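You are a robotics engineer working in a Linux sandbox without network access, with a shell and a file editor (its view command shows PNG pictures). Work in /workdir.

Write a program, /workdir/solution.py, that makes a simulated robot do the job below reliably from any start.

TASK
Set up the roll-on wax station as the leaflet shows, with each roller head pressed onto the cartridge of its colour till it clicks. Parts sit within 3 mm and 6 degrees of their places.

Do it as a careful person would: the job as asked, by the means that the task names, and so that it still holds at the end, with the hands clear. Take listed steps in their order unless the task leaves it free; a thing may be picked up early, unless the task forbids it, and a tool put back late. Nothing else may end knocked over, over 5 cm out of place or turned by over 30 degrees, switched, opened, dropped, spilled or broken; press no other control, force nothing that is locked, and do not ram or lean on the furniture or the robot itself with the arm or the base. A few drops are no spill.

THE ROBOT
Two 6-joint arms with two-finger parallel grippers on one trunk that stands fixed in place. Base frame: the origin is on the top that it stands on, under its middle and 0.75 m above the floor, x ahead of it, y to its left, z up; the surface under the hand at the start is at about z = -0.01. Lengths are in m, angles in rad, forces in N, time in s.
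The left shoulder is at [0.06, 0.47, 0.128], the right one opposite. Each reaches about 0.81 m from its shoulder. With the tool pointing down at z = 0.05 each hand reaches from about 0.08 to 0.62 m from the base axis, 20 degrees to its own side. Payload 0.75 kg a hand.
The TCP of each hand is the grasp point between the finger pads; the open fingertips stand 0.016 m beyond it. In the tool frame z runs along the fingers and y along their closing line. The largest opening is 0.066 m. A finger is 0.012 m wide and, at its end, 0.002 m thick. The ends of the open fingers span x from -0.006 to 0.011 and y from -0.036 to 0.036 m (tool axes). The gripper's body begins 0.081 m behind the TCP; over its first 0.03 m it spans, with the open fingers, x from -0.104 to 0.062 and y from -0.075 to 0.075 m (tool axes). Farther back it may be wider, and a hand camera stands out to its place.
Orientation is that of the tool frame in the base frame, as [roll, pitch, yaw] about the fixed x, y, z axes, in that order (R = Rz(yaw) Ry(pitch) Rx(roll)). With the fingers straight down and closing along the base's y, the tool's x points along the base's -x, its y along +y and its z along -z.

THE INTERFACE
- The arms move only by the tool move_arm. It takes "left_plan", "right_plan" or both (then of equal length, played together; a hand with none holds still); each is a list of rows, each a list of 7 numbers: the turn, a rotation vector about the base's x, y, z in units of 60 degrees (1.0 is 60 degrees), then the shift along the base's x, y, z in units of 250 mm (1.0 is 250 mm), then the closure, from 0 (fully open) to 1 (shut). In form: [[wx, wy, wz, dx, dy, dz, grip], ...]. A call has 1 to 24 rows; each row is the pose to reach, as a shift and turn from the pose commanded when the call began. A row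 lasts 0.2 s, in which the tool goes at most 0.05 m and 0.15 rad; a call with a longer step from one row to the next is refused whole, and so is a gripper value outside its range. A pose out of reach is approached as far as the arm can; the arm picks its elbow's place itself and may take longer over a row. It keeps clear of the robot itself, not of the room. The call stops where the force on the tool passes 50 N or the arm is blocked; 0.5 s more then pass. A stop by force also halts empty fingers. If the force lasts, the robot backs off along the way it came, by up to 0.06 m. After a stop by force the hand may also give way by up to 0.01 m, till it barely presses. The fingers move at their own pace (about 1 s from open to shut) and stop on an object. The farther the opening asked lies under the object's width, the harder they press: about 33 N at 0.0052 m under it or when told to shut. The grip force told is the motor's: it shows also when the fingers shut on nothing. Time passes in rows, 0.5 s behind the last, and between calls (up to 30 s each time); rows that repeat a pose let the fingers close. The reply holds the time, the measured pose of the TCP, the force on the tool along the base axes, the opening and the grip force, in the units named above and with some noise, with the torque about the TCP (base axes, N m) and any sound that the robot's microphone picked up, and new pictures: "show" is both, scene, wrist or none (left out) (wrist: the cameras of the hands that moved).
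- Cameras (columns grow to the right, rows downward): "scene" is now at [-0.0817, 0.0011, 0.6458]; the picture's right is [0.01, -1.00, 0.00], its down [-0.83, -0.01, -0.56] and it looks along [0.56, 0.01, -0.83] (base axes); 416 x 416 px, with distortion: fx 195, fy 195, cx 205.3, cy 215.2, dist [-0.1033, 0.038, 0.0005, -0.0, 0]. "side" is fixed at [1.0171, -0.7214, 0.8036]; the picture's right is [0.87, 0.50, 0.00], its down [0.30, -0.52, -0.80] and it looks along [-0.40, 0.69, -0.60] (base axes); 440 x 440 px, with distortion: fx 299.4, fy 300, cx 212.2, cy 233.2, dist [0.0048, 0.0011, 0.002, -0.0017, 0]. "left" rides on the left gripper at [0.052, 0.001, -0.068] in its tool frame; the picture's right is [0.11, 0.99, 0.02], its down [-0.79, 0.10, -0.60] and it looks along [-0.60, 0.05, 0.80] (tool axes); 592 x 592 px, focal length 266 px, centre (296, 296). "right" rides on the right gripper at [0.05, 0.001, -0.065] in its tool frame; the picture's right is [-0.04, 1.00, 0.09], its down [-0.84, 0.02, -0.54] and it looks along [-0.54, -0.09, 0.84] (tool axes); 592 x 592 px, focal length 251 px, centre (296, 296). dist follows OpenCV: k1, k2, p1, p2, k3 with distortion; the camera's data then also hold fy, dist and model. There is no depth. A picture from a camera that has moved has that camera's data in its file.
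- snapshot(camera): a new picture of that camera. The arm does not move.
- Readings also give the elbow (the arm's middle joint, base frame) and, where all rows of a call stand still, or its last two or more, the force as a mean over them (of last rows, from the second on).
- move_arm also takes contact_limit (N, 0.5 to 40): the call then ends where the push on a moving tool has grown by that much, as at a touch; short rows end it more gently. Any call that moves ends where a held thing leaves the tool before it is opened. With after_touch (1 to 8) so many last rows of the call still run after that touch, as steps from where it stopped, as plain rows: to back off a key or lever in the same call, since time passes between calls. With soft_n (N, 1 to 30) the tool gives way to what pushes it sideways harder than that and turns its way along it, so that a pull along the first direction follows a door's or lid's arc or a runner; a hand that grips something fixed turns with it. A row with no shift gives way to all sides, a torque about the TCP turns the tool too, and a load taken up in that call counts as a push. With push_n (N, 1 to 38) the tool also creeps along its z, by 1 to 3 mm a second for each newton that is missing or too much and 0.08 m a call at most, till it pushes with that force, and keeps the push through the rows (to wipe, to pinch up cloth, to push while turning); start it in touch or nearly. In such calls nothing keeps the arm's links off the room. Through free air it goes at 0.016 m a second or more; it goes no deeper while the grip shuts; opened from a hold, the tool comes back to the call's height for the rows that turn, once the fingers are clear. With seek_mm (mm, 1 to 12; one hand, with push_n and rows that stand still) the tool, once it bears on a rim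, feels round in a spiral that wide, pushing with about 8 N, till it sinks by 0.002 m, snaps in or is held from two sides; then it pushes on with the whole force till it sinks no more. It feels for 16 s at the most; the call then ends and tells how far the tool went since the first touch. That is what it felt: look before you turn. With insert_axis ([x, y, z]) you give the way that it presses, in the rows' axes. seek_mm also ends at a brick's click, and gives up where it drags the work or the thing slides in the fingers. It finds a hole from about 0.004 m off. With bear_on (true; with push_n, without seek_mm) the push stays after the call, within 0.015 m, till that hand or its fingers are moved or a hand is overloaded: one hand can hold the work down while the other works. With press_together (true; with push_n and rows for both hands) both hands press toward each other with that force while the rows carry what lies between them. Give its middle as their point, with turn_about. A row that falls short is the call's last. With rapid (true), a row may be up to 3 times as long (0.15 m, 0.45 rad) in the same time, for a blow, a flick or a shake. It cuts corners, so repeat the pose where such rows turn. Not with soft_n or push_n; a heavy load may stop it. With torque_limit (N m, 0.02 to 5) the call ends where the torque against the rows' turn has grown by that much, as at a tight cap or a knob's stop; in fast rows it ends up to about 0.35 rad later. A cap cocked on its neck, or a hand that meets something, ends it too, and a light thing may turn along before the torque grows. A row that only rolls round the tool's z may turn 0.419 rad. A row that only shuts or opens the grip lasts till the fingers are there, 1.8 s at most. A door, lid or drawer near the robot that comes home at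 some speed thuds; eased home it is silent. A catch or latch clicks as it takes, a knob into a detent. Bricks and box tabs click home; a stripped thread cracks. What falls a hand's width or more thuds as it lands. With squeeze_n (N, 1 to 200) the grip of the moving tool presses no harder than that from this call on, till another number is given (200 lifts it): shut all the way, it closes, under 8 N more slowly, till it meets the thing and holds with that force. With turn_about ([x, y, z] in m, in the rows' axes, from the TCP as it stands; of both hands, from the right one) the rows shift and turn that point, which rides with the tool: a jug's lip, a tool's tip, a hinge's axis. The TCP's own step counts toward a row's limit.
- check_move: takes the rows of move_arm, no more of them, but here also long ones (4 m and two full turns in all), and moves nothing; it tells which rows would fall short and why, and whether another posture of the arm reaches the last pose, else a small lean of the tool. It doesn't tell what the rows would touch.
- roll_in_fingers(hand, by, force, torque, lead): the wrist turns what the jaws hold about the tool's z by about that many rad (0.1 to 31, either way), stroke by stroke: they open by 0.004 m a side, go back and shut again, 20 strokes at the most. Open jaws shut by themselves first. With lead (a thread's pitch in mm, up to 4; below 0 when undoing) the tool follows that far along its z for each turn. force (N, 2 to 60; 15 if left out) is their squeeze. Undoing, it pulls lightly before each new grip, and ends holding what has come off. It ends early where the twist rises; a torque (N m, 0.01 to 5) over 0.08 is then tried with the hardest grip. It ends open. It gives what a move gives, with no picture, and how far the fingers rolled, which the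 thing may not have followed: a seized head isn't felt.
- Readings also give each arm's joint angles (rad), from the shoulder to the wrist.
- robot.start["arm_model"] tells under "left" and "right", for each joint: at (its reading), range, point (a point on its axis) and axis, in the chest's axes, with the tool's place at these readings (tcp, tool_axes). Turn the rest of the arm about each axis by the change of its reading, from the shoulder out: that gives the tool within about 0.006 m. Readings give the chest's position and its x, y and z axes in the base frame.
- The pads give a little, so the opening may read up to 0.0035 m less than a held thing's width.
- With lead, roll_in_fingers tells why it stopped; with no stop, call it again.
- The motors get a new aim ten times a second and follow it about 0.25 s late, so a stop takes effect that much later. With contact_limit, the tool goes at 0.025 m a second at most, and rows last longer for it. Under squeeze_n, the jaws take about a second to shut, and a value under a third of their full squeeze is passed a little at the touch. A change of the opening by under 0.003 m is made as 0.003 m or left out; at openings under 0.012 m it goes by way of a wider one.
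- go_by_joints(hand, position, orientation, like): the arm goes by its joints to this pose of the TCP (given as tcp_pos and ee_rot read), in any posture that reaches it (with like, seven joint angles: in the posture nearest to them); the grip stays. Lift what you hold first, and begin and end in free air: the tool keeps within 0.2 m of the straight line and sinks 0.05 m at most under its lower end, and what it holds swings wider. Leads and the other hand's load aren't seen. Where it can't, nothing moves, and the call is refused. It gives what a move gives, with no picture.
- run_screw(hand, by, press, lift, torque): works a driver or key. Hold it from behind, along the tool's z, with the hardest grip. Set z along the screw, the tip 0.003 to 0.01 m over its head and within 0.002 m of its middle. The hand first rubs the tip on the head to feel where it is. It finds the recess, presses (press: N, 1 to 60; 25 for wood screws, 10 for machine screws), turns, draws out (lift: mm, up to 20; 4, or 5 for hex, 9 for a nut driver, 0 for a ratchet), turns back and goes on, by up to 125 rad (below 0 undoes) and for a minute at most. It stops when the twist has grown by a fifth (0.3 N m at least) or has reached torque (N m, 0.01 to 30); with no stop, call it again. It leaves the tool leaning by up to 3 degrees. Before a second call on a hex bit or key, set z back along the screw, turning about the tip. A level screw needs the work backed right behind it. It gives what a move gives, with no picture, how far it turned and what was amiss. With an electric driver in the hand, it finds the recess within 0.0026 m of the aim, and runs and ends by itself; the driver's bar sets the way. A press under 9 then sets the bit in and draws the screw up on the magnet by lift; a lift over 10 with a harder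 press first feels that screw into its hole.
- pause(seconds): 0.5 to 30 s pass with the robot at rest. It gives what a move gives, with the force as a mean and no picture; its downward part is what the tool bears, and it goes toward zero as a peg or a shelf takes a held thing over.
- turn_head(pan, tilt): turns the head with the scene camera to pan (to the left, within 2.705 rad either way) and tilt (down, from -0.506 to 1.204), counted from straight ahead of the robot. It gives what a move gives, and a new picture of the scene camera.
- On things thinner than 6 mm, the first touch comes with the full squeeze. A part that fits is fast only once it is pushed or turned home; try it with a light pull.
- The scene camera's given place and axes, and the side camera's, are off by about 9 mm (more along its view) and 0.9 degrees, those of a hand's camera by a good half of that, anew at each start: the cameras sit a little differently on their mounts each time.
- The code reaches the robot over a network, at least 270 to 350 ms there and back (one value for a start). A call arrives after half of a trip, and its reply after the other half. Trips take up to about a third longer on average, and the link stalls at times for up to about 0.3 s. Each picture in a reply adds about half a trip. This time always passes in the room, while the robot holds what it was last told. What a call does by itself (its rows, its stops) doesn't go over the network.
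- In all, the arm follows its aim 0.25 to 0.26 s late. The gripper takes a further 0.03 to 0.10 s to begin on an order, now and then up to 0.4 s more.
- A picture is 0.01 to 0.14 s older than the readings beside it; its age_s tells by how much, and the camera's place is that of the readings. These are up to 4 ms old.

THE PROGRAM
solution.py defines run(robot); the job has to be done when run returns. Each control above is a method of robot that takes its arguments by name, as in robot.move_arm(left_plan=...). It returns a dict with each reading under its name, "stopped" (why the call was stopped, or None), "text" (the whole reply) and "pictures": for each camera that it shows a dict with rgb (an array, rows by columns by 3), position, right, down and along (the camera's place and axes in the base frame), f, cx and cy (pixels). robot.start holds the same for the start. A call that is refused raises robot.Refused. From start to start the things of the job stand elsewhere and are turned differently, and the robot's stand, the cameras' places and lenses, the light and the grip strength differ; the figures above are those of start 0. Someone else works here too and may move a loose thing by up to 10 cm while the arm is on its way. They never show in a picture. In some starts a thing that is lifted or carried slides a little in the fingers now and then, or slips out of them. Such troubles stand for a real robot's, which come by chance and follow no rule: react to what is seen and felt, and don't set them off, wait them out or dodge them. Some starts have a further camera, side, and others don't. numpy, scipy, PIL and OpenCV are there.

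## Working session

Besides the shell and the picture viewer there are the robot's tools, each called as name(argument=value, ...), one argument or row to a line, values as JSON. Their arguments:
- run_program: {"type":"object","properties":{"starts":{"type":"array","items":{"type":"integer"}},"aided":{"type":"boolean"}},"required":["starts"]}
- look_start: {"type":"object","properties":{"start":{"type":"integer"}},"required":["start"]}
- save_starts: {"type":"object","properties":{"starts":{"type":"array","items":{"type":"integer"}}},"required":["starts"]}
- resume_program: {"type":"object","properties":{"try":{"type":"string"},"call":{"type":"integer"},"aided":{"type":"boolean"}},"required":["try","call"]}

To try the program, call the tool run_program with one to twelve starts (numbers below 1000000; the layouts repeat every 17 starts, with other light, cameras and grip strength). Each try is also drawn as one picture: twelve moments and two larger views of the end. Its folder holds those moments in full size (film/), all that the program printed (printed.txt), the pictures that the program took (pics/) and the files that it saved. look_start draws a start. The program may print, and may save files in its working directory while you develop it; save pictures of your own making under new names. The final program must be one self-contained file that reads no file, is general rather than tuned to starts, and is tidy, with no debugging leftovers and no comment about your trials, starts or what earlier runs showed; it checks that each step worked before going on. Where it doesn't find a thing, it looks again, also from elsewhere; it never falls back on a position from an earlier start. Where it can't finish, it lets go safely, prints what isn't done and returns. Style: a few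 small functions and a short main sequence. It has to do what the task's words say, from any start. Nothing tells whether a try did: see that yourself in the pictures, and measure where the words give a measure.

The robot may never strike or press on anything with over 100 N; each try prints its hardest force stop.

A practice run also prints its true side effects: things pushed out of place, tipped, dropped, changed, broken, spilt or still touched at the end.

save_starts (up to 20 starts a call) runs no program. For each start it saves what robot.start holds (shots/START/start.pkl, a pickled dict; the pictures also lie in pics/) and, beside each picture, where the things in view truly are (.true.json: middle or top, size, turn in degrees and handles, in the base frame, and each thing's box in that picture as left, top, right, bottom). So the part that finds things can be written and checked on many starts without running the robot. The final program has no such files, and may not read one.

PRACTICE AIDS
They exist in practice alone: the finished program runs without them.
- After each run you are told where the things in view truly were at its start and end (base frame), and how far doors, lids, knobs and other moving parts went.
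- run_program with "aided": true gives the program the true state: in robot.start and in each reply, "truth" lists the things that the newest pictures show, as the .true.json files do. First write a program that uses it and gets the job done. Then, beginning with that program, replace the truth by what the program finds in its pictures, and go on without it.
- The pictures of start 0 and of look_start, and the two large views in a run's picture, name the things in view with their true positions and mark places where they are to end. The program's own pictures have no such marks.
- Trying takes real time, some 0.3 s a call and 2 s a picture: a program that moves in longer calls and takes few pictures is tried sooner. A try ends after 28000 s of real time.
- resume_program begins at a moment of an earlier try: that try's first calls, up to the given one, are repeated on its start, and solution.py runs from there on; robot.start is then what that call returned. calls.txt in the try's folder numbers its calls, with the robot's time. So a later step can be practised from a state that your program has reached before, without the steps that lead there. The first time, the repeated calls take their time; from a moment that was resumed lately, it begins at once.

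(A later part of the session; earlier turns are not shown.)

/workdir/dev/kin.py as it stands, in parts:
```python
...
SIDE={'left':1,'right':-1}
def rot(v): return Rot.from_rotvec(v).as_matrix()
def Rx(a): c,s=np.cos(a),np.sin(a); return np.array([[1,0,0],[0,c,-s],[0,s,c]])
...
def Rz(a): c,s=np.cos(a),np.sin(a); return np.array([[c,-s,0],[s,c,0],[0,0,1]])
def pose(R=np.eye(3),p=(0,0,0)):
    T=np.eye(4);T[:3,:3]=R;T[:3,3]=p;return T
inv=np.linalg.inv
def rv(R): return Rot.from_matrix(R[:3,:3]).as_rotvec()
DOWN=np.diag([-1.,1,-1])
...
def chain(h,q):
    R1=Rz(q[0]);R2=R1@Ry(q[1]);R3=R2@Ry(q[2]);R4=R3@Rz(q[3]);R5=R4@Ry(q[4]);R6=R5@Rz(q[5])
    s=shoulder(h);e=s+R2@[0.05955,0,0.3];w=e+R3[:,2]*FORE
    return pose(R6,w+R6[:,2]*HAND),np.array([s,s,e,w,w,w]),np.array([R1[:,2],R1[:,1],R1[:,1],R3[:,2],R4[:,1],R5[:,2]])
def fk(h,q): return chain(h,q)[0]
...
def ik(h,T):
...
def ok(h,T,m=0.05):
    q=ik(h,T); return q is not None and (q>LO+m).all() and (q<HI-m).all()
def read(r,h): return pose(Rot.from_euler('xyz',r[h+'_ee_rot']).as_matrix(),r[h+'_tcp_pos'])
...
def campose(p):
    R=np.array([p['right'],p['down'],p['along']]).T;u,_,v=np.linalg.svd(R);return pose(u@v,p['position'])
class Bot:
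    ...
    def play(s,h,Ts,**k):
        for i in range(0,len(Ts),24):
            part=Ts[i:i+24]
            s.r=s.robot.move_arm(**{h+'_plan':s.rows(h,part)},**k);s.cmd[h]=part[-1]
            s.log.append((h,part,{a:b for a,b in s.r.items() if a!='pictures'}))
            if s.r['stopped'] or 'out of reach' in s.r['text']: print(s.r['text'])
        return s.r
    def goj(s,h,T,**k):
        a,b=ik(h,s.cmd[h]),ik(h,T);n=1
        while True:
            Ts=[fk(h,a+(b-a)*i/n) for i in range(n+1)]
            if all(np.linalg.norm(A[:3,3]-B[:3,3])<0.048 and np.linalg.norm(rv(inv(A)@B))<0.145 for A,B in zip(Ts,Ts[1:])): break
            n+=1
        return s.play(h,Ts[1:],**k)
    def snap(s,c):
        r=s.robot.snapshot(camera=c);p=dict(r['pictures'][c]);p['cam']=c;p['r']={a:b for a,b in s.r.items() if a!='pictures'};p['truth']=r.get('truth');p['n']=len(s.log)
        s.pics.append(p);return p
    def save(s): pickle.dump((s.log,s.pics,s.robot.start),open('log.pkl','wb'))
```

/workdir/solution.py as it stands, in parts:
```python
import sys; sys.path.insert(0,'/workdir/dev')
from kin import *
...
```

View /workdir/v/a.png

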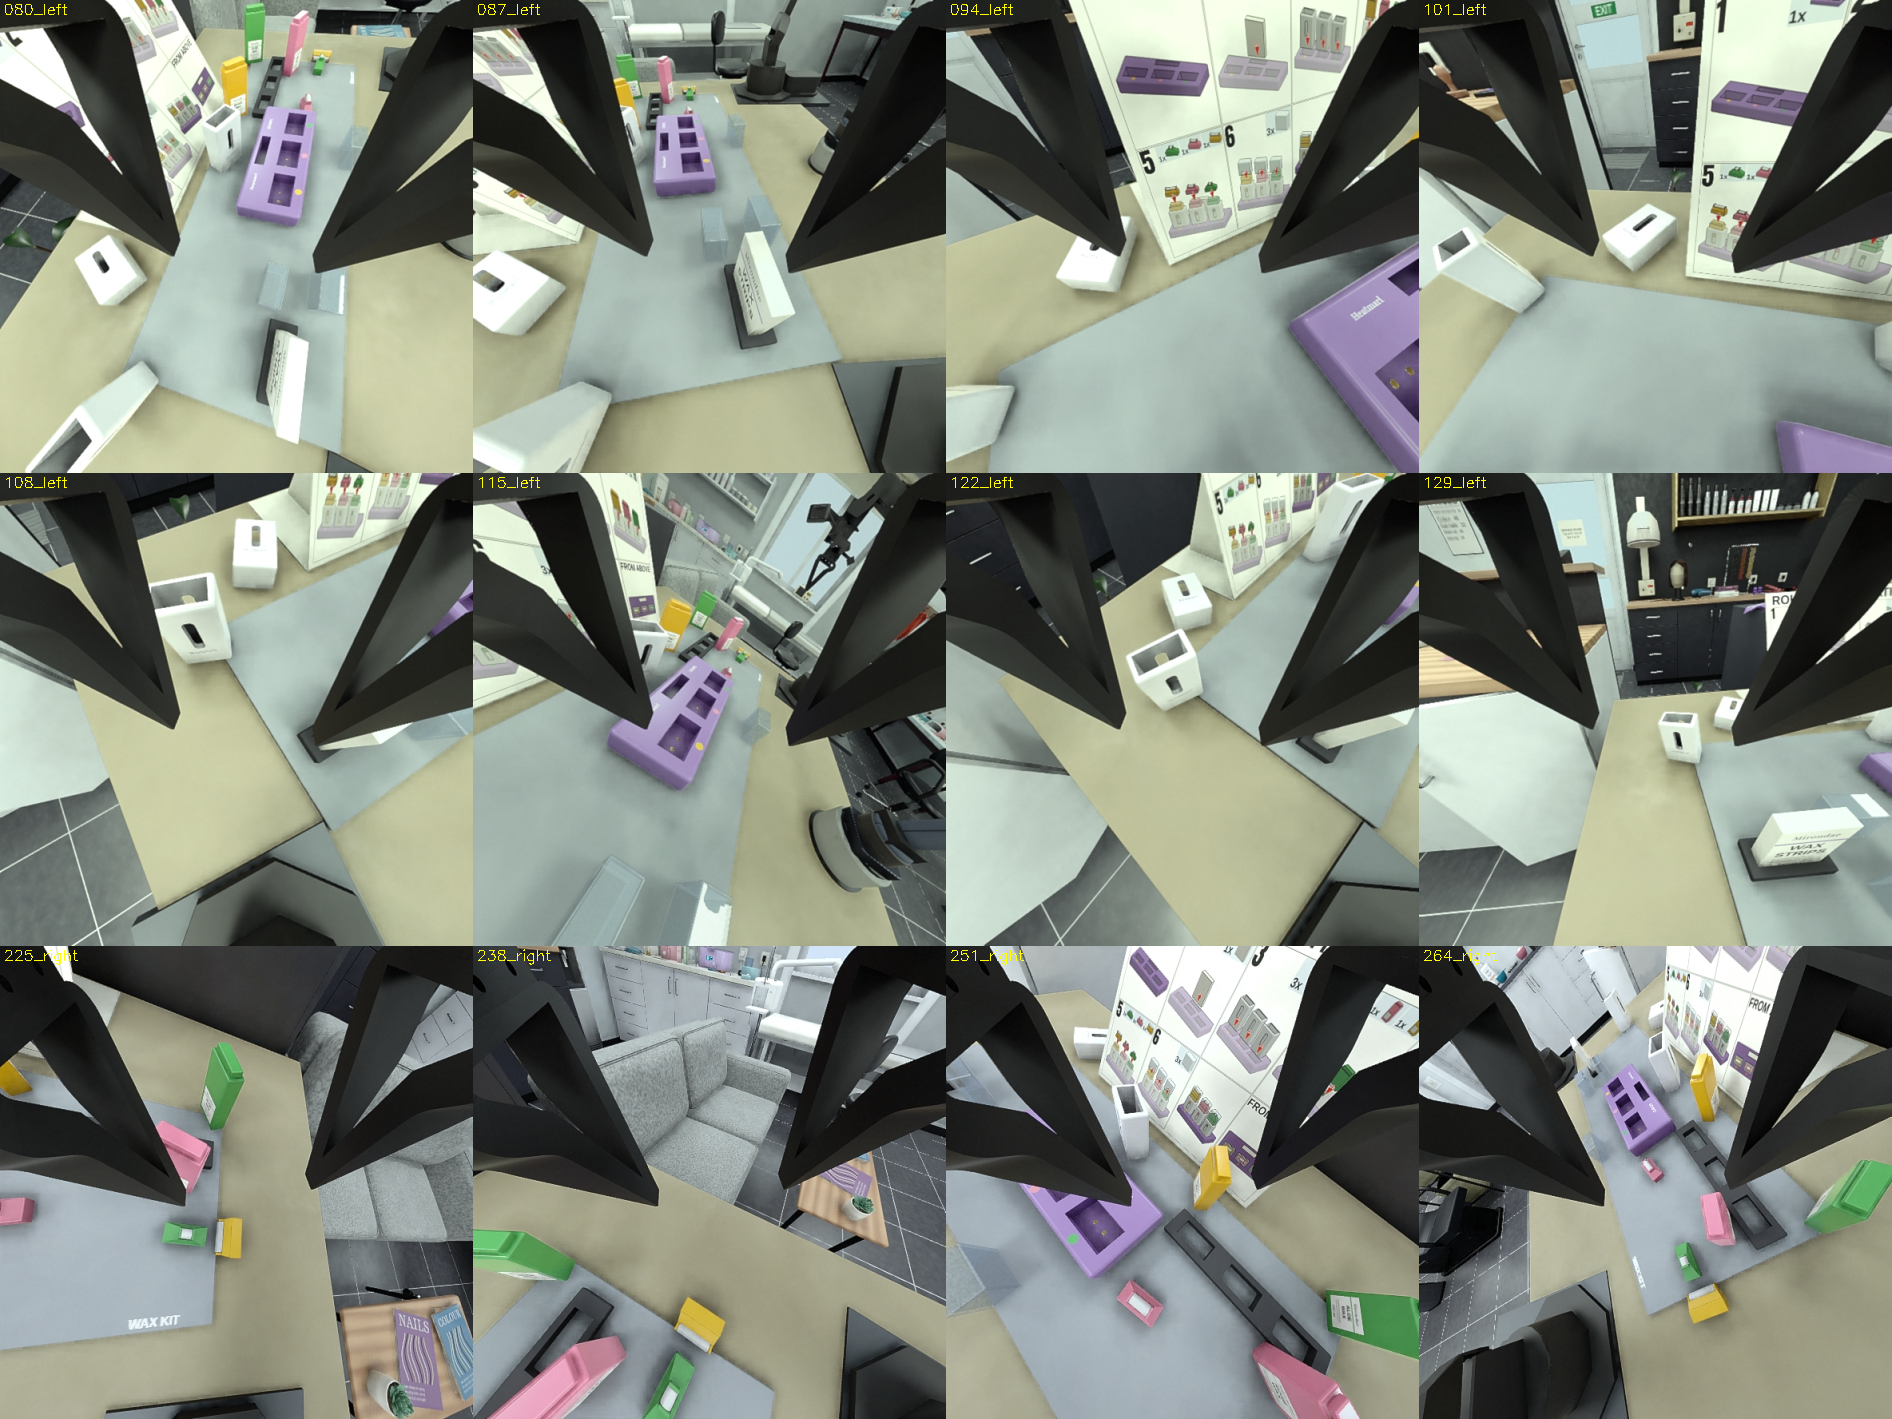

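```bash
cd /workdir; cat > dev/sfm.py <<'E'
import sys; sys.path.insert(0,'/workdir/dev')
from kin import *
import cv2, scipy.sparse as sp, scipy.sparse.linalg as spl
def skew(v):
    z=np.zeros(len(v));return np.stack([z,-v[:,2],v[:,1],v[:,2],z,-v[:,0],-v[:,1],v[:,0],z],1).reshape(-1,3,3)
def main(run):
    log,pics,st=pickle.load(open(run+'/log.pkl','rb'))
    pics=[p for p in pics if p['cam'] in SIDE]
    masks={h:cv2.erode((np.percentile([p['rgb'].max(2) for p in pics if p['cam']==h],85,axis=0)>110).astype(np.uint8),np.ones((9,9))) for h in SIDE}
    sift=cv2.SIFT_create(1200,contrastThreshold=0.02,enable_precise_upscale=True)
    F=[]
    for p in pics:
        k,d=sift.detectAndCompute(cv2.cvtColor(p['rgb'],cv2.COLOR_RGB2GRAY),masks[p['cam']])
        if d is None: k,d=[],np.zeros((0,128),np.float32)
        u=(np.array([a.pt for a in k]).reshape(-1,2)+0.5-296)/p['f'];d=np.sqrt(d/d.sum(1,keepdims=True));F.append((u,d))
    C=[campose(p) for p in pics];N=len(pics)
    par={}
    def find(a):
        while par.setdefault(a,a)!=a: par[a]=par[par[a]];a=par[a]
        return a
    for i in range(N):
        for j in range(i):
            if min(len(F[i][0]),len(F[j][0]))<20: continue
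            S=F[i][1]@F[j][1].T;o=np.argpartition(-S,1,axis=1)[:,:2];s=np.take_along_axis(S,o,1);d=np.sqrt(np.maximum(2-2*s,0))
            a=np.nonzero((d[:,0]<0.75*d[:,1])&(S.argmax(0)[o[:,0]]==np.arange(len(S))))[0];b=o[a,0]
            if len(a)<18: continue
            E,m=cv2.findEssentialMat(F[i][0][a],F[j][0][b],np.eye(3),cv2.USAC_FAST,0.999,1.0/260)
            if E is None or m.sum()<15 or m.mean()<0.5: continue
            for x,y in zip(a[m.ravel()>0],b[m.ravel()>0]): par[find((i,x))]=find((j,y))
    tr={}
    for k in list(par): tr.setdefault(find(k),[]).append(k)
    tr=[t for t in tr.values() if len(t)>=3 and len({a for a,_ in t})==len(t)]
    ci=np.array([a for t in tr for a,_ in t]);pi=np.array([n for n,t in enumerate(tr) for _ in t]);U=np.array([F[a][0][b] for t in tr for a,b in t])
    print(len(tr),len(ci),np.bincount(ci,minlength=N))
    C0=np.array(C);C=C0.copy()
    D=np.einsum('nij,nj->ni',C[ci,:3,:3],np.c_[U,np.ones(len(U))]);D/=np.linalg.norm(D,axis=1,keepdims=True)
    X=np.zeros((len(tr),3))
    for n in range(len(tr)):
        k=np.nonzero(pi==n)[0];o=C[ci[k],:3,3];d=D[k]
        c=o[0]+d[0]*np.geomspace(0.12,4,30)[:,None];v=c[:,None]-o;v/=np.linalg.norm(v,axis=2,keepdims=True)
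        X[n]=c[np.linalg.norm(v-d,axis=2).sum(1).argmin()]
    hand=np.array([p['cam']=='right' for p in pics]).astype(int);K=np.zeros((2,4));X0=X.copy()
    for it in range(45):
        sc=max(0.7,30*0.8**it)
        Y=np.einsum('nji,nj->ni',C[ci,:3,:3],X[pi]-C[ci,:3,3]);z=np.maximum(Y[:,2],0.03);u=Y[:,:2]/z[:,None]
        Jk=np.zeros((len(u),2,4));Jk[:,:,0]=U;Jk[:,:,1]=U*(U**2).sum(1,keepdims=True);Jk[:,0,2]=1;Jk[:,1,3]=1;Jk*=260
        r=(u-U)*260+np.einsum('nij,nj->ni',Jk,K[hand[ci]]);e=np.linalg.norm(r,axis=1);w=1/np.sqrt(1+(e/sc)**2)/max(1,sc)*(Y[:,2]>0.03)
        P=np.zeros((len(u),2,3));P[:,0,0]=P[:,1,1]=1;P[:,:,2]=-u;P*=(260/z)[:,None,None]
        Jx=P@C[ci,:3,:3].transpose(0,2,1);Jw=Jx@skew(X[pi]-C[ci,:3,3])
        J=np.concatenate([-Jx,Jw,Jk,Jx],2)*w[:,None,None]
        cols=np.concatenate([ci[:,None]*6+np.arange(6),6*N+hand[ci][:,None]*4+np.arange(4),6*N+8+pi[:,None]*3+np.arange(3)],1)
        A=sp.csr_matrix((J.ravel(),(np.repeat(np.arange(2*len(u)),13),np.repeat(cols,2,0).ravel())),shape=(2*len(u),6*N+8+3*len(X)))
        dev=np.array([np.r_[C[i,:3,3]-C0[i,:3,3],rv(C[i,:3,:3]@C0[i,:3,:3].T)] for i in range(N)])
        W=np.r_[np.tile([1/0.02]*3+[1/0.1]*3,N),np.tile([1e1 if it>25 and FREEK else 1e6],8),np.full(3*len(X),0.3)]**2
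        H=(A.T@A+sp.diags(W)).tocsc();g=A.T@(r*w[:,None]).ravel()+W*np.r_[dev.ravel(),K.ravel(),(X-X0).ravel()]
        m=6*N+8;Hpp=H[m:,m:].tobsr((3,3));Hi=sp.bsr_matrix((np.linalg.inv(Hpp.data+np.eye(3)*(3 if it<35 else 0.3)),Hpp.indices,Hpp.indptr));B=H[:m,m:]
        BH=B@Hi;S=(H[:m,:m]-BH@B.T).toarray();dc=-np.linalg.solve(S,g[:m]-BH@g[m:]);dx=-Hi@(g[m:]+B.T@dc)
        X+=dx.reshape(-1,3);K+=dc[6*N:].reshape(2,4)
        for i in range(N): C[i,:3,3]+=dc[6*i:6*i+3];C[i,:3,:3]=rot(dc[6*i+3:6*i+6])@C[i,:3,:3]
    print('res',np.percentile(e,[50,75,90]),'K',K.round(4))
    cnt=np.bincount(ci[e<1],minlength=N)
    pickle.dump(dict(C=C,C0=C0,X=X,cnt=cnt,ci=ci,pi=pi,U=U,e=e),open(run+'/sfm.pkl','wb'))
FREEK=len(sys.argv)>2
if __name__=='__main__': main(sys.argv[1])
E
time python3 dev/sfm.py runs/004_start8 k;  time python3 dev/sfm.py runs/004_start0 k; python3 dev/sfm.py runs/004_start11 k
```

```text
1796 9020 [232 154 185 303  69 271 184 124 242 209 214 109 201 228  73  76  98 122
 271 109 114  44  80 189 149 122  87  17  41   7 150 203  55 142 136  49
 176 118 174 166 164  96  30  94  85  93 125 170  69  90  43 101 174 119
  78 135  89 151 110 151   0  42  18  25  68 142   5  22 181  28 162  71
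 140  95  11  81  20  28   4  17]
res [0.31755803 0.70477914 2.34960671] K [[ 0.0037  0.0017 -0.0004  0.0018]
 [ 0.0046  0.0018 -0.0006  0.0026]]
1757 8981 [114 105 131 189  59 146 147 106 205 151 187  74 187 204  53  50  65 138
 135  77  80  12  33 118 117  77  59  10   0   2  84 162  13  71  73  34
  90  88 124  91 261 107  67 148 117 146 146 249 102 126  61 137 215 138
 162 178 153 273 125 230  45  24  61  80 215 170  22  20 279  64 212 124
 178 173  27 141  50  45  28  21]
res [0.31540627 0.71316871 2.58758774] K [[ 0.0044  0.0021 -0.0009  0.0011]
 [ 0.0038  0.001  -0.0004  0.001 ]]
2072 10556 [166 131 128 213  36 178 183 155 227 191 239 144 231 194  94  84 102 145
 193 129 108  60  87 190 138 171  75  18  10   9 146 209   0 173  73  41
 202 134 182 135 225 137  72 127  94  80 133 312  99 136  46 110 233 162
  86 163 225 293 182 195  29  25  11  58 198 222  13  11 304  79 235 125
 207 234  34 186  73  48  30   0]
res [0.30188847 0.67244079 2.47988124] K [[ 0.0052  0.0022 -0.0002  0.0013]
 [ 0.0056  0.0014  0.0013 -0.0008]]
real	0m21.283s
user	0m35.827s
sys	0m1.394s

real	0m27.172s
user	0m47.295s
sys	0m1.482s
```

```bash
cd /workdir; cat > dev/fitkin.py <<'E'
import sys; sys.path.insert(0,'/workdir/dev')
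from kin import *
from scipy.optimize import least_squares
np.set_printoptions(precision=2,suppress=True,linewidth=180)
def grav(h,q):
    T,P,A=chain(h,q);s,e,w=P[0],P[2],P[3]
    ms=[(0.8,s+(e-s)*0.6,2),(0.75,e+(w-e)*0.55,3),(0.9,w+T[:3,2]*0.08+T[:3,0]*CX,6)]
    t=np.zeros(6)
    for m,c,n in ms:
        for j in range(n): t[j]+=np.cross(c-P[j],[0,0,-9.81*m])@A[j]
    return t
CX=-0.005
for run in sys.argv[1:]:
    log,pics,st=pickle.load(open(run+'/log.pkl','rb'));S=pickle.load(open(run+'/sfm.pkl','rb'))
    pics=[p for p in pics if p['cam'] in SIDE]
    idx=[i for i in range(len(pics)) if S['cnt'][i]>45]
    H=[pics[i]['cam'] for i in idx];Q=[ik(h,read(pics[i]['r'],h)) for h,i in zip(H,idx)]
    QC=[ik(h,log[pics[i]['n']-1][1][-1]) for h,i in zip(H,idx)]
    DIR=[np.sign(ik(h,log[pics[i]['n']-2][1][-1])-ik(h,log[pics[i]['n']-2][1][0])) for h,i in zip(H,idx)]
    M=[inv(read(pics[i]['r'],h))@S['C0'][i] for h,i in zip(H,idx)];G=[grav(h,q) for h,q in zip(H,Q)]
    def res(x,mode):
        Gm=pose(rot(x[:3]),x[3:6]);o=[]
        for h,q,m,g,d,i in zip(H,Q,M,G,DIR,idx):
            y=x[7:].reshape(2,-1)[int(h=='right')]
            dq=y[:6]+(y[12:18]*g if mode>0 else 0)+(y[18:24]*d if mode>1 else 0)+(y[24:30]*np.tanh(g/0.03)*[0,0,0,1,1,1] if mode>2 else 0)
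            T=fk(h,q+dq)@m@pose(rot(y[6:9]),y[9:12])
            C=S['C'][i].copy();C[:3,3]*=1+x[6];C=Gm@C
            E=inv(T@inv(m))@C@inv(m)
            o.append(np.r_[(C[:3,3]-T[:3,3])*1000,np.degrees(rv(E))*4])
        return np.r_[np.ravel(o),(x[7:].reshape(2,-1)*np.r_[[20]*6,[100]*3,[200]*3,[10]*18]).ravel()]
    print(run,len(idx))
    for mode in range(4):
        s=least_squares(res,np.zeros(67),args=(mode,),loss='soft_l1',max_nfev=15);r=s.fun[:-60].reshape(-1,6)/[1,1,1,4,4,4]
        print('mode',mode,'rms',r.std(0),'scale',s.x[6].round(4))
        if mode in(0,3):
          for y in s.x[7:].reshape(2,-1): print('  off',np.degrees(y[:6]),'cam',np.degrees(y[6:9]),y[9:12]*1000,*(['\n      flex',np.degrees(y[12:18]),'dir',np.degrees(y[18:24]),'gs',np.degrees(y[27:30])] if mode else []))
    E=np.degrees(np.array(QC)-np.array(Q));D=np.array(DIR);Gq=np.array(G)
    for j in range(6):
        A=np.c_[np.ones(len(E)),D[:,j],Gq[:,j]];c=np.linalg.lstsq(A,E[:,j],rcond=1e-6)[0];print('  lag',j,c,(E[:,j]-A@c).std().round(2),end='')
    print()
E
python3 dev/fitkin.py runs/004_start0 runs/004_start8 runs/004_start11
```

```text
runs/004_start0 61
mode 0 rms [0.62 0.46 0.54 0.08 0.07 0.06] scale 0.0073
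  off [-0.07  0.2  -0.02  1.12  0.18  0.43] cam [0.16 0.04 0.07] [-0.88 -3.37 -4.76]
  off [ 1.42  0.31 -0.11 -3.27 -1.62 -1.09] cam [-0.28 -0.19 -0.08] [-5.38 -2.2  10.32]
mode 1 rms [0.57 0.47 0.56 0.08 0.07 0.06] scale 0.0076
mode 2 rms [0.56 0.46 0.52 0.08 0.08 0.06] scale 0.0073
mode 3 rms [0.54 0.45 0.51 0.08 0.08 0.06] scale 0.0075
  off [-0.1   0.15 -0.3   1.12  0.17  0.43] cam [0.15 0.05 0.07] [-0.79 -3.45 -4.61] 
      flex [ 0.    0.01  0.07  0.19  0.55 -0.23] dir [-0.01  0.01  0.05  0.01  0.01 -0.  ] gs [-0.04 -0.05  0.05]
  off [ 1.39  0.35 -0.02 -3.23 -1.63 -0.91] cam [-0.38 -0.13 -0.26] [-5.51 -2.25 10.49] 
      flex [-0.   -0.01 -0.    0.11 -0.05  0.02] dir [ 0.01  0.   -0.02 -0.01  0.03 -0.01] gs [-0.01  0.03 -0.15]
  lag 0 [0.   0.23 0.  ] 0.15  lag 1 [ 0.06  0.54 -0.15] 0.25  lag 2 [ 0.65  0.38 -0.31] 0.4  lag 3 [-0.01  0.12 -0.6 ] 0.16  lag 4 [-0.02  0.09 -0.28] 0.25  lag 5 [-0.03  0.37 -1.79] 0.21
runs/004_start8 61
mode 0 rms [0.41 0.42 0.81 0.09 0.08 0.08] scale 0.0112
  off [ 0.78  0.33 -0.11 -1.56  2.26  2.66] cam [-0.11 -0.22 -0.12] [ 6.06 -0.14  6.01]
  off [ 1.63  0.43  0.   -3.75 -0.01  0.22] cam [-0.31 -0.34 -0.15] [-3.01  1.14 -4.7 ]
mode 1 rms [0.9  0.87 1.05 0.36 0.24 0.23] scale 0.0116
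mode 2 rms [0.95 0.89 1.04 0.39 0.25 0.22] scale 0.0107
mode 3 rms [0.99 0.89 1.06 0.38 0.26 0.18] scale 0.0106
  off [ 0.59  0.06  0.04 -1.28  1.33  1.24] cam [ 0.33 -0.99  0.73] [7.06 1.27 5.34] 
      flex [ 0.    0.06  0.19 -0.11  0.06 -0.01] dir [-0.04 -0.07 -0.09  0.01  0.1   0.03] gs [-0.06  0.06 -0.29]
  off [ 1.32  0.2  -0.02 -2.69 -0.45 -0.06] cam [-0.39 -1.2  -0.79] [-3.15 -0.66 -1.  ] 
      flex [-0.    0.01  0.13  0.04  0.07 -0.01] dir [ 0.05  0.11  0.02 -0.18 -0.08 -0.13] gs [-0.14  0.12 -0.3 ]
  lag 0 [0.03 0.19 0.  ] 0.24  lag 1 [-0.03  0.55 -0.13] 0.32  lag 2 [-1.12  0.35  0.13] 0.5  lag 3 [-0.09  0.11 -0.72] 0.15  lag 4 [ 0.06  0.02 -0.9 ] 0.33  lag 5 [0.05 0.31 1.22] 0.28
runs/004_start11 64
mode 0 rms [0.54 0.54 0.8  0.11 0.14 0.12] scale 0.0012
  off [-0.32  0.24 -0.48  0.21 -1.12  0.1 ] cam [-0.3  -0.01  0.1 ] [  5.08   1.91 -11.36]
  off [ 0.81  0.18 -0.41 -2.46 -0.58  0.74] cam [ 0.25 -0.69  0.39] [-0.05  4.86  5.49]
mode 1 rms [0.48 0.54 0.52 0.09 0.07 0.08] scale 0.0024
mode 2 rms [0.47 0.54 0.5  0.08 0.07 0.08] scale 0.0023
mode 3 rms [0.47 0.53 0.5  0.08 0.07 0.08] scale 0.0023
  off [-0.32  0.21 -0.68  0.48 -1.45  0.21] cam [-0.32  0.06  0.01] [  4.87   1.71 -11.47] 
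      flex [ 0.   -0.01  0.08 -0.2  -0.05  0.01] dir [-0.02  0.01  0.01  0.06  0.01 -0.01] gs [ 0.1   0.04 -0.05]
  off [ 0.86  0.1  -0.49 -2.97 -1.03  1.45] cam [ 0.38 -0.17 -0.02] [-0.28  4.85  5.73] 
      flex [ 0.   -0.01  0.08  0.13  0.1  -0.03] dir [-0.01  0.02  0.   -0.01  0.02 -0.02] gs [-0.02 -0.   -0.13]
  lag 0 [-0.02  0.2   0.  ] 0.18  lag 1 [ 0.11  0.59 -0.15] 0.22  lag 2 [ 0.03  0.45 -0.16] 0.25  lag 3 [-0.01  0.13 -0.84] 0.13  lag 4 [ 0.02  0.1  -0.4 ] 0.19  lag 5 [-0.04  0.34 -3.59] 0.2
```

```bash
cd /workdir; cat > dev/cal.py <<'E'
import sys; sys.path.insert(0,'/workdir/dev')
from kin import *
import cv2, itertools
from scipy.optimize import least_squares
np.set_printoptions(precision=2,suppress=True,linewidth=180)
OFF=0.5
def feats(p):
    g=cv2.cvtColor(p['rgb'],cv2.COLOR_RGB2GRAY)
    k,d=cv2.SIFT_create(1200,contrastThreshold=0.02,enable_precise_upscale=True).detectAndCompute(g,None)
    u=(np.array([a.pt for a in k])+OFF-296)/p['f']
    return np.c_[u,np.ones(len(u))],np.sqrt(d/d.sum(1,keepdims=True)),np.array([a.size for a in k])
def matches(pics):
    F=[feats(p) for p in pics];out=[]
    for i,j in itertools.combinations(range(len(pics)),2):
        S=F[i][1]@F[j][1].T;b=S.argmax(1);n=np.arange(len(S));best=S[n,b];mutual=S.max(0)[b]==best;S[n,b]=0
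        a=np.nonzero((1-best<0.6*(1-S.max(1)))&mutual&(np.abs(F[i][0]-F[j][0][b]).max(1)>0.01))[0];b=b[a]
        if len(a)<15: continue
        E,m=cv2.findEssentialMat(F[i][0][a,:2],F[j][0][b,:2],np.eye(3),cv2.USAC_FAST,0.999,1.2/260)
        if E is None or m.sum()<12: continue
        k=m.ravel()>0;a,b=a[k],b[k]
        out.append(np.c_[np.full(len(a),i),np.full(len(a),j),F[i][0][a],F[j][0][b],np.hypot(F[i][2][a],F[j][2][b])])
    return np.vstack(out)
SIG=np.r_[np.radians([1.5,.5,.5,3,2,2]),np.radians([.3]*3),[.005]*3,1e-6,1e-6,1e-6,1e-6,1e-6]
def truetool(h,q,y):
    T,P,A=chain(h,q);lever=lambda j:np.cross(P[3]-P[j],[0,0,-1])@A[j]
    return fk(h,q+y[:6]+[0,y[13]*lever(1),y[14]*lever(2),0,0,0])
def cams(pics,x):
    o=[]
    for p in pics:
        h=p['cam'];y=x.reshape(2,-1)[int(h=='right')]
        if 'q' not in p: T=read(p['r'],h);p['q']=ik(h,T);p['m']=inv(T)@campose(p)
        o.append(truetool(h,p['q'],y)@p['m']@pose(rot(y[6:9]),y[9:12]))
    return np.array(o)
def solve(pics,M,sig=SIG,verbose=False):
    i,j=M[:,0].astype(int),M[:,1].astype(int);sig=np.tile(sig,2);hd=np.array([p['cam']=='right' for p in pics]).astype(int)
    def res(x):
        C=cams(pics,x*sig);fs=np.c_[np.repeat(1+(x*sig).reshape(2,-1)[hd,12:13],2,1),np.ones(len(hd))]
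        a=np.einsum('nij,nj->ni',C[i,:3,:3],M[:,2:5]*fs[i]);b=np.einsum('nij,nj->ni',C[j,:3,:3],M[:,5:8]*fs[j]);t=C[j,:3,3]-C[i,:3,3]
        la,lb=np.cross(t,b),np.cross(t,a)
        return 260*(a*la).sum(1)/np.sqrt((np.cross(la,C[i,:3,2])**2+np.cross(lb,C[j,:3,2])**2).sum(1))/(0.2+0.02*M[:,8])
    x=np.zeros(len(sig))
    for sc in (60,30,15,8,4,2,1.5,1.5,1.5,1.5):
        r=res(x);J=np.array([(res(x+e*1e-3)-r)/1e-3 for e in np.eye(len(x))]).T;w=0.5/(sc**2+r**2)
        H=J.T@(J*w[:,None])+np.eye(len(x));x=x-np.linalg.solve(H,J.T@(w*r)+x)
    if verbose: print('n',len(r),'res',np.percentile(abs(r),[50,75,90]))
    return x*sig
def show(x):
    for y in x.reshape(2,-1): print('  off',np.degrees(y[:6]),'cam',np.degrees(y[6:9]),y[9:12]*1000,'f%',(y[12]*100).round(2),'flex',np.degrees(y[13:15]))
def load(run):
    import os
    log,pics,st=pickle.load(open(run+'/log.pkl','rb'));pics=[p for p in pics if p['cam'] in SIDE]
    if not os.path.exists(run+'/M.npy'): np.save(run+'/M.npy',matches(pics))
    return log,pics,st,np.load(run+'/M.npy')
if __name__=='__main__':
  for run in sys.argv[1:]:
    t=time.time();log,pics,st,M=load(run);print(run,time.time()-t)
    x=solve(pics,M,verbose=True);show(x)
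    s=SIG.copy();s[12]=0.01;s[13:15]=0.05;show(solve(pics,M,s,True))
    np.save(run+'/x.npy',x);rng=np.random.default_rng(0);C=cams(pics,x)
    for n in (8,8,12,12,16,16):
        k=np.sort(np.r_[rng.choice(40,n,False),40+rng.choice(40,n,False)]);m=M[np.isin(M[:,0],k)&np.isin(M[:,1],k)].copy();m[:,:2]=np.searchsorted(k,m[:,:2])
        y=solve([pics[a] for a in k],m);D=cams(pics,y)
        print(n,len(m),'campos rms',(D-C)[:,:3,3].std(0)*1000,'mount',(y-x).reshape(2,-1)[:,9:12].ravel()*1000,'ang',np.degrees(np.std([rv(inv(a)@b) for a,b in zip(C,D)])).round(2))
E
export OMP_NUM_THREADS=1 OPENBLAS_NUM_THREADS=1; (python3 dev/cal.py runs/004_start0 runs/004_start11 > /tmp/o1 &  python3 dev/cal.py runs/004_start8; wait; cat /tmp/o1)
```

```text
runs/004_start8 76.79015469551086
n 33386 res [0.86 1.74 4.16]
  off [ 0.75  0.38 -0.21 -1.54  2.37  2.72] cam [-0.07 -0.17 -0.17] [ 6.18 -0.29  6.36] f% -0.0 flex [ 0. -0.]
  off [ 1.63  0.34  0.07 -3.74  0.06  0.3 ] cam [-0.27 -0.22 -0.21] [-2.93  0.85 -4.03] f% -0.0 flex [-0. -0.]
n 33386 res [0.84 1.71 4.16]
  off [ 0.77  0.31  0.2  -1.54  2.36  2.71] cam [-0.07 -0.18 -0.14] [ 6.19 -0.3   5.84] f% -0.19 flex [ 0.09 -1.25]
  off [ 1.63  0.41  0.06 -3.74  0.07  0.31] cam [-0.31 -0.22 -0.22] [-2.92  0.6  -4.64] f% -0.3 flex [-0.07 -0.17]
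8 752 campos rms [0.53 0.37 0.67] mount [ 0.58  0.3  -0.61  0.65 -0.76  0.54] ang 0.11
8 1119 campos rms [0.42 0.42 0.46] mount [-0.38 -0.69 -0.06  0.43 -0.24  0.18] ang 0.11
12 3255 campos rms [0.2  0.31 0.09] mount [-0.05 -0.04 -0.08  0.1   0.41  0.07] ang 0.05
12 3287 campos rms [0.21 0.13 0.08] mount [ 0.32  0.01 -0.17  0.2   0.18 -0.07] ang 0.06
16 5338 campos rms [0.19 0.18 0.19] mount [-0.12 -0.39  0.25  0.24 -0.34  0.34] ang 0.04
16 6192 campos rms [0.32 0.31 0.37] mount [ 0.14  0.1   0.   -0.38 -0.46  0.38] ang 0.04
runs/004_start0 38.09149193763733
n 32755 res [0.74 1.52 3.36]
  off [-0.11 -0.06  0.06  1.1   0.38  0.44] cam [0.16 0.1  0.  ] [-0.02 -3.17 -4.52] f% -0.0 flex [ 0. -0.]
  off [ 1.64  0.09 -0.05 -3.36 -1.63 -1.26] cam [-0.19 -0.25 -0.04] [-5.19 -1.98 11.33] f% -0.0 flex [0. 0.]
n 32755 res [0.74 1.52 3.35]
  off [-0.11 -0.07  0.16  1.1   0.38  0.44] cam [0.15 0.1  0.  ] [-0.01 -3.2  -4.79] f% -0.09 flex [ 0.02 -0.32]
  off [ 1.64  0.08 -0.36 -3.36 -1.62 -1.25] cam [-0.2  -0.24 -0.04] [-5.18 -1.99 11.14] f% -0.07 flex [0.01 1.04]
8 597 campos rms [0.62 0.62 0.67] mount [ 0.86  1.92 -0.99  0.18  0.04 -0.08] ang 0.1
8 905 campos rms [0.83 0.49 0.43] mount [-0.1   0.82 -0.62  0.54  0.07  0.41] ang 0.08
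12 2810 campos rms [0.26 0.18 0.18] mount [-0.11  0.03  0.35  0.07 -0.33  0.45] ang 0.03
12 2853 campos rms [0.23 0.33 0.14] mount [ 0.03 -0.12 -0.07 -0.27  0.15  0.32] ang 0.05
16 5296 campos rms [0.09 0.15 0.19] mount [-0.09  0.24 -0.1  -0.04  0.1  -0.12] ang 0.02
16 5200 campos rms [0.17 0.22 0.25] mount [ 0.07  0.17 -0.61 -0.06 -0.03  0.05] ang 0.03
runs/004_start11 99.65172362327576
n 36841 res [0.79 1.64 5.29]
  off [-0.3  -0.07 -0.32  0.47 -1.27  0.31] cam [-0.28  0.07  0.03] [  5.07   1.66 -11.08] f% -0.0 flex [-0. -0.]
  off [ 1.   -0.23 -0.06 -3.09 -0.97  1.37] cam [ 0.4  -0.26  0.01] [-0.06  5.27  6.56] f% -0.0 flex [-0. -0.]
n 36841 res [0.78 1.63 5.22]
  off [-0.29 -0.06 -0.05  0.47 -1.29  0.31] cam [-0.27  0.06  0.05] [  5.09   1.65 -11.24] f% -0.06 flex [ 0.   -0.91]
  off [ 0.99 -0.17  0.2  -3.09 -0.96  1.36] cam [ 0.37 -0.27  0.01] [-0.08  5.1   6.17] f% -0.16 flex [-0.04 -1.01]
8 656 campos rms [1.04 0.85 0.41] mount [ 0.54  1.16 -0.4   1.    0.64 -1.12] ang 0.18
8 962 campos rms [0.38 0.26 0.18] mount [ 0.14  0.19  0.23 -0.31  0.1  -0.34] ang 0.08
12 3744 campos rms [0.28 0.32 0.32] mount [-0.64  0.41 -0.77 -0.02 -0.15  0.04] ang 0.05
12 3124 campos rms [0.39 0.29 0.24] mount [ 0.36  0.18 -0.22  0.19  0.61  0.11] ang 0.06
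16 6087 campos rms [0.14 0.17 0.12] mount [-0.16 -0.01 -0.03  0.23 -0.01 -0.14] ang 0.05
16 6581 campos rms [0.24 0.18 0.16] mount [-0.34 -0.11 -0.26 -0.04 -0.08 -0.08] ang 0.03
```

```bash
cd /workdir; cat > solution.py <<'E'
import sys,os; sys.path.insert(0,'/workdir/dev')
from kin import *
def look(h,eye,at,M,roll):
    z=np.subtract(at,eye);z/=np.linalg.norm(z);x=np.cross([0,0,1.],z);x/=np.linalg.norm(x)
    return pose(np.c_[x,np.cross(z,x),z]@Rz(roll)@Rx(-0.3),eye)@inv(M)
def run(robot):
    b=Bot(robot);rng=np.random.default_rng(1);n=int(os.getcwd().split('start')[-1])
    park={h:pose(DOWN,[0.3,0.5*SIDE[h],0.28]) for h in SIDE}
    M={h:inv(read(b.r,h))@campose(robot.start['pictures'][h]) for h in SIDE}
    for h in SIDE:
        r=robot.go_by_joints(hand=h,position=list(park[h][:3,3]),orientation=[np.pi,0,np.pi]);b.r=r;b.cmd[h]=park[h]
    if n in(1,2):
        for h in SIDE:
            s=SIDE[h]
            for T in (park[h],pose(Rx(-s*0.7)@Rz(-s*1.57)@DOWN,[0.35,0,0.2]),pose(DOWN,[0.3,0.2*s,0.2])):
                b.goj(h,T);q0=ik(h,T);q=q0.copy()
                for i in range(22):
                    d=rng.choice([-1,1],6)*np.radians(rng.uniform(1.5,3,6) if i<12 else rng.uniform(0,0.8,6));d[abs(q+d-q0)>0.06]*=-1;q=q+d
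                    b.play(h,[fk(h,q-d/2),fk(h,q)]);b.play(h,[fk(h,q)])
                    if i%6==0: b.play(h,[fk(h,q)]*10)
            b.goj(h,park[h])
    elif n==8:
        for h,o in (('left','right'),):
            base=pose(Rx(-1.3)@Rz(-1.57)@DOWN,[0.3,0.03,0.3])
            b.goj(h,base)
            for eye,at in (([0.3,-0.17,0.33],[0.3,0.05,0.3]),([0.17,-0.07,0.33],[0.3,0.05,0.3]),([0.2,-0.01,0.33],[0.3,0.04,0.3]),([0.3,-0.1,0.48],[0.3,0.12,0.3])):
                for roll in (0,0.5,-0.5,1,-1,1.5,-1.5,2,-2,3):
                    T=look(o,eye,at,M[o],roll)
                    if ok(o,T) and T[1,3]<-0.01: break
                else: print('no view',eye);continue
                b.goj(o,T)
                for k in range(12):
                    q=ik(h,base);q[5]=-2.9+k*0.525;b.g[h]=0. if k%2 else 1.
                    b.goj(h,fk(h,q));b.play(h,[b.cmd[h]]*2);b.snap(o)
                    if k<2: b.snap(h)
    else:
        seen=set()
        for t in robot.start['truth']:
            c=np.array(t['centre']);h='left' if c[1]>0 else 'right';key=(t['name'] if 'head' in t['name'] else t['name'][-6:],t['tilt']>50)
            if 'board' in t['name'] or 'leaf' in t['name'] or key in seen: continue
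            seen.add(key);V=[]
            for k in range(3000):
                az=rng.uniform(0,6.28);el=rng.uniform(0.35,1.45);d=rng.uniform(0.11,0.15)+max(t['size'])*0.4
                u=np.array([np.cos(az)*np.cos(el),np.sin(az)*np.cos(el),np.sin(el)])
                T=look(h,c+d*u,c,M[h],rng.uniform(-1,1))
                P=np.array([[0,.036,.016,1],[0,-.036,.016,1]]+[[x,y,-0.07,1] for x in(-0.1,0.065) for y in(-.075,.075)])@T.T
                if not ok(h,T,0.1) or abs(ik(h,T)[3])>2 or P[:,2].min()<0.125 or ((P[:,0]>0.5)&(abs(P[:,1])<0.32)).any(): continue
                if all(u@v<0.88 for v,_ in V): V.append((u,T))
            V.sort(key=lambda v:ik(h,v[1])[5])
            for u,T in V[:7]:
                a,e=ik(h,b.cmd[h]),ik(h,T)
                for q in (a,e):
                    b.goj(h,fk(h,q-[0,0.2,0,0,0,0]))
                b.goj(h,T);b.play(h,[T]);b.snap(h)['of']=t
            b.goj(h,fk(h,ik(h,b.cmd[h])-[0,0.3,0,0,0,0]));b.goj(h,park[h])
    b.save();print(' '*3000)
E
```

```text
(no output)
```

run_program(
  starts=[0,8,11,1,2],
  aided=true,
)

```text
start 0: the program ran to its end; ended at 172 s after 105 calls; force stops 0; side effects: none; picture: runs/005_start0/film.png
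truly, at the start (base frame, m): wax strip carton middle [0.298, 0.307, 0.045], turned 95.0 degrees; roll-on warmer middle [0.398, 0.446, 0.038], turned 159.0 degrees; honey wax cartridge middle [0.521, -0.344, 0.05], turned 42.0 degrees; roller cover middle [0.347, 0.213, 0.024], turned 130.0 degrees; roll-on warmer middle [0.493, 0.251, 0.045], turned -163.0 degrees; rose wax cartridge middle [0.474, 0.105, 0.05], turned -60.0 degrees; roller cover middle [0.197, 0.351, 0.022], turned 127.0 degrees; roll-on warmer middle [0.482, 0.03, 0.045], turned 54.0 degrees; aloe wax cartridge middle [0.632, -0.398, 0.002], turned 81.0 degrees; roller cover middle [0.285, -0.002, 0.024], turned 7.0 degrees; wide roller head middle [0.329, -0.439, 0.001], turned -172.0 degrees; medium roller head middle [0.361, -0.357, 0.014], turned 95.0 degrees; narrow roller head middle [0.369, -0.194, 0.014], turned 78.0 degrees; wax warmer dock middle [0.381, -0.014, 0.017], turned -85.0 degrees; wax kit board middle [0.381, -0.014, 0.001], turned -85.0 degrees
truly, at the end (base frame, m): wax strip carton middle [0.298, 0.307, 0.045], turned 95.0 degrees; roll-on warmer middle [0.398, 0.446, 0.038], turned 159.0 degrees; honey wax cartridge middle [0.521, -0.344, 0.05], turned 42.0 degrees; roller cover middle [0.347, 0.213, 0.024], turned 130.0 degrees; roll-on warmer middle [0.493, 0.251, 0.045], turned -163.0 degrees; rose wax cartridge middle [0.474, 0.105, 0.05], turned -60.0 degrees; roller cover middle [0.197, 0.351, 0.022], turned 127.0 degrees; roll-on warmer middle [0.482, 0.03, 0.045], turned 54.0 degrees; aloe wax cartridge middle [0.632, -0.398, 0.002], turned 81.0 degrees; roller cover middle [0.285, -0.002, 0.024], turned 7.0 degrees; wide roller head middle [0.329, -0.439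, 0.001], turned -172.0 degrees; medium roller head middle [0.361, -0.357, 0.014], turned 95.0 degrees; narrow roller head middle [0.369, -0.194, 0.014], turned 78.0 degrees

start 8: the program ran to its end; ended at 171 s after 123 calls; force stops 0; side effects: none; picture: runs/005_start8/film.png
truly, at the start (base frame, m): wax strip carton middle [0.25, 0.296, 0.053], turned 96.0 degrees; roll-on warmer middle [0.418, 0.406, 0.05], turned -110.0 degrees; honey wax cartridge middle [0.482, -0.161, 0.058], turned -130.0 degrees; roller cover middle [0.286, 0.21, 0.032], turned 93.0 degrees; roll-on warmer middle [0.54, 0.271, 0.015], turned -117.0 degrees; rose wax cartridge middle [0.4, -0.375, 0.058], turned -105.0 degrees; roller cover middle [0.217, 0.19, 0.032], turned -84.0 degrees; roll-on warmer middle [0.45, -0.016, 0.053], turned -109.0 degrees; aloe wax cartridge middle [0.52, -0.404, 0.058], turned 31.0 degrees; roller cover middle [0.215, -0.094, 0.032], turned 96.0 degrees; wide roller head middle [0.334, -0.455, 0.009], turned -177.0 degrees; medium roller head middle [0.326, -0.221, 0.021], turned 106.0 degrees; narrow roller head middle [0.33, -0.4, 0.021], turned 91.0 degrees; wax warmer dock middle [0.341, -0.032, 0.024], turned -84.0 degrees; wax kit board middle [0.341, -0.032, 0.007], turned -84.0 degrees; wax station leaflet middle [0.609, -0.006, 0.129], turned -84.0 degrees
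truly, at the end (base frame, m): wax strip carton middle [0.25, 0.296, 0.053], turned 96.0 degrees; roll-on warmer middle [0.418, 0.406, 0.05], turned -110.0 degrees; honey wax cartridge middle [0.482, -0.161, 0.058], turned -130.0 degrees; roller cover middle [0.286, 0.21, 0.032], turned 93.0 degrees; roll-on warmer middle [0.54, 0.271, 0.015], turned -117.0 degrees; rose wax cartridge middle [0.4, -0.375, 0.058], turned -105.0 degrees; roller cover middle [0.217, 0.19, 0.032], turned -84.0 degrees; roll-on warmer middle [0.45, -0.016, 0.053], turned -109.0 degrees; aloe wax cartridge middle [0.52, -0.404, 0.058], turned 31.0 degrees; roller cover middle [0.215, -0.094, 0.032], turned 96.0 degrees; wide roller head middle [0.334, -0.455, 0.009], turned -177.0 degrees; medium roller head middle [0.326, -0.221, 0.021], turned 106.0 degrees; narrow roller head middle [0.33, -0.4, 0.021], turned 91.0 degrees; wax warmer dock middle [0.341, -0.032, 0.024], turned -84.0 degrees; wax kit board middle [0.341, -0.032, 0.007], turned -84.0 degrees; wax station leaflet middle [0.609, -0.006, 0.129], turned -84.0 degrees

start 11: the program ran to its end; ended at 175 s after 110 calls; force stops 0; side effects: none; picture: runs/005_start11/film.png
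truly, at the start (base frame, m): wax strip carton middle [0.33, 0.296, 0.045], turned 84.0 degrees; roll-on warmer middle [0.504, 0.228, 0.045], turned -176.0 degrees; honey wax cartridge middle [0.451, -0.329, 0.05], turned -74.0 degrees; roller cover middle [0.351, 0.185, 0.024], turned -96.0 degrees; roll-on warmer middle [0.61, 0.314, 0.008], turned -95.0 degrees; rose wax cartridge middle [0.523, -0.139, 0.037], turned 84.0 degrees; roller cover middle [0.278, 0.201, 0.024], turned -96.0 degrees; roll-on warmer middle [0.469, -0.032, 0.045], turned -110.0 degrees; aloe wax cartridge middle [0.388, -0.478, 0.042], turned 82.0 degrees; roller cover middle [0.137, -0.071, 0.017], turned -168.0 degrees; wide roller head middle [0.297, -0.202, 0.014], turned -102.0 degrees; medium roller head middle [0.213, -0.457, 0.001], turned -139.0 degrees; narrow roller head middle [0.288, -0.301, 0.014], turned -92.0 degrees; wax warmer dock middle [0.355, -0.035, 0.017], turned -96.0 degrees; wax kit board middle [0.355, -0.035, 0.001], turned -96.0 degrees; wax station leaflet middle [0.624, -0.062, 0.123], turned -96.0 degrees
truly, at the end (base frame, m): wax strip carton middle [0.33, 0.296, 0.045], turned 84.0 degrees; roll-on warmer middle [0.504, 0.228, 0.045], turned -176.0 degrees; honey wax cartridge middle [0.451, -0.329, 0.05], turned -74.0 degrees; roller cover middle [0.351, 0.185, 0.024], turned -96.0 degrees; roll-on warmer middle [0.61, 0.314, 0.008], turned -95.0 degrees; rose wax cartridge middle [0.523, -0.139, 0.037], turned 84.0 degrees; roller cover middle [0.278, 0.201, 0.024], turned -96.0 degrees; roll-on warmer middle [0.469, -0.032, 0.045], turned -110.0 degrees; aloe wax cartridge middle [0.388, -0.478, 0.042], turned 82.0 degrees; roller cover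 middle [0.137, -0.071, 0.017], turned -168.0 degrees; wide roller head middle [0.297, -0.202, 0.014], turned -102.0 degrees; medium roller head middle [0.213, -0.457, 0.001], turned -139.0 degrees; narrow roller head middle [0.288, -0.301, 0.014], turned -92.0 degrees

start 1: the program ran to its end; ended at 402 s after 298 calls; force stops 0; side effects: none; picture: runs/005_start1/film.png
truly, at the start (base frame, m): wax strip carton middle [0.265, 0.322, 0.051], turned 95.0 degrees; roll-on warmer middle [0.448, 0.442, 0.044], turned 30.0 degrees; honey wax cartridge middle [0.481, -0.145, 0.056], turned 64.0 degrees; roller cover middle [0.308, 0.227, 0.03], turned 55.0 degrees; roll-on warmer middle [0.456, 0.341, 0.051], turned -30.0 degrees; rose wax cartridge middle [0.492, -0.293, 0.056], turned 21.0 degrees; roller cover middle [0.197, 0.383, 0.03], turned -100.0 degrees; roll-on warmer middle [0.423, 0.234, 0.051], turned -81.0 degrees; aloe wax cartridge middle [0.598, -0.335, 0.007], turned -58.0 degrees; roller cover middle [0.256, -0.009, 0.03], turned 120.0 degrees; wide roller head middle [0.336, -0.332, 0.019], turned 85.0 degrees; medium roller head middle [0.326, -0.268, 0.019], turned 95.0 degrees; narrow roller head middle [0.327, -0.191, 0.019], turned 99.0 degrees; wax warmer dock middle [0.351, -0.002, 0.023], turned -85.0 degrees; wax kit board middle [0.351, -0.002, 0.006], turned -85.0 degrees; wax station leaflet middle [0.62, 0.01, 0.128], turned -86.0 degrees
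truly, at the end (base frame, m): wax strip carton middle [0.265, 0.322, 0.051], turned 95.0 degrees; roll-on warmer middle [0.448, 0.442, 0.044], turned 30.0 degrees; honey wax cartridge middle [0.481, -0.145, 0.056], turned 64.0 degrees; roller cover middle [0.308, 0.227, 0.03], turned 55.0 degrees; roll-on warmer middle [0.456, 0.341, 0.051], turned -30.0 degrees; rose wax cartridge middle [0.492, -0.293, 0.056], turned 21.0 degrees; roller cover middle [0.197, 0.383, 0.03], turned -100.0 degrees; roll-on warmer middle [0.423, 0.234, 0.051], turned -81.0 degrees; aloe wax cartridge middle [0.598, -0.335, 0.007], turned -58.0 degrees; roller cover middle [0.256, -0.009, 0.03], turned 120.0 degrees; wide roller head middle [0.336, -0.332, 0.019], turned 85.0 degrees; medium roller head middle [0.326, -0.268, 0.019], turned 95.0 degrees; narrow roller head middle [0.327, -0.191, 0.019], turned 99.0 degrees

start 2: the program ran to its end; ended at 412 s after 298 calls; force stops 0; side effects: none; picture: runs/005_start2/film.png
truly, at the start (base frame, m): wax strip carton middle [0.259, 0.255, 0.05], turned 94.0 degrees; roll-on warmer middle [0.319, 0.373, 0.042], turned -162.0 degrees; honey wax cartridge middle [0.396, -0.481, 0.047], turned -168.0 degrees; roller cover middle [0.288, 0.159, 0.03], turned 94.0 degrees; roll-on warmer middle [0.417, 0.381, 0.042], turned -33.0 degrees; rose wax cartridge middle [0.437, -0.18, 0.055], turned -29.0 degrees; roller cover middle [0.224, 0.155, 0.03], turned -86.0 degrees; roll-on warmer middle [0.439, 0.102, 0.05], turned -91.0 degrees; aloe wax cartridge middle [0.512, -0.356, 0.047], turned 114.0 degrees; roller cover middle [0.136, 0.0, 0.022], turned -19.0 degrees; wide roller head middle [0.313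, -0.325, 0.019], turned 86.0 degrees; medium roller head middle [0.237, -0.495, 0.007], turned 158.0 degrees; narrow roller head middle [0.299, -0.239, 0.019], turned 87.0 degrees; wax warmer dock middle [0.335, -0.06, 0.022], turned -86.0 degrees; wax kit board middle [0.335, -0.06, 0.006], turned -86.0 degrees; wax station leaflet middle [0.605, -0.09, 0.129], turned -88.0 degrees
truly, at the end (base frame, m): wax strip carton middle [0.259, 0.255, 0.05], turned 94.0 degrees; roll-on warmer middle [0.319, 0.373, 0.042], turned -162.0 degrees; honey wax cartridge middle [0.396, -0.481, 0.047], turned -168.0 degrees; roller cover middle [0.288, 0.159, 0.03], turned 94.0 degrees; roll-on warmer middle [0.417, 0.381, 0.042], turned -33.0 degrees; rose wax cartridge middle [0.437, -0.18, 0.055], turned -29.0 degrees; roller cover middle [0.224, 0.155, 0.03], turned -86.0 degrees; roll-on warmer middle [0.439, 0.102, 0.05], turned -91.0 degrees; aloe wax cartridge middle [0.512, -0.356, 0.047], turned 114.0 degrees; roller cover middle [0.136, 0.0, 0.022], turned -19.0 degrees; wide roller head middle [0.313, -0.325, 0.019], turned 86.0 degrees; medium roller head middle [0.237, -0.495, 0.007], turned 158.0 degrees; narrow roller head middle [0.299, -0.239, 0.019], turned 87.0 degrees
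```

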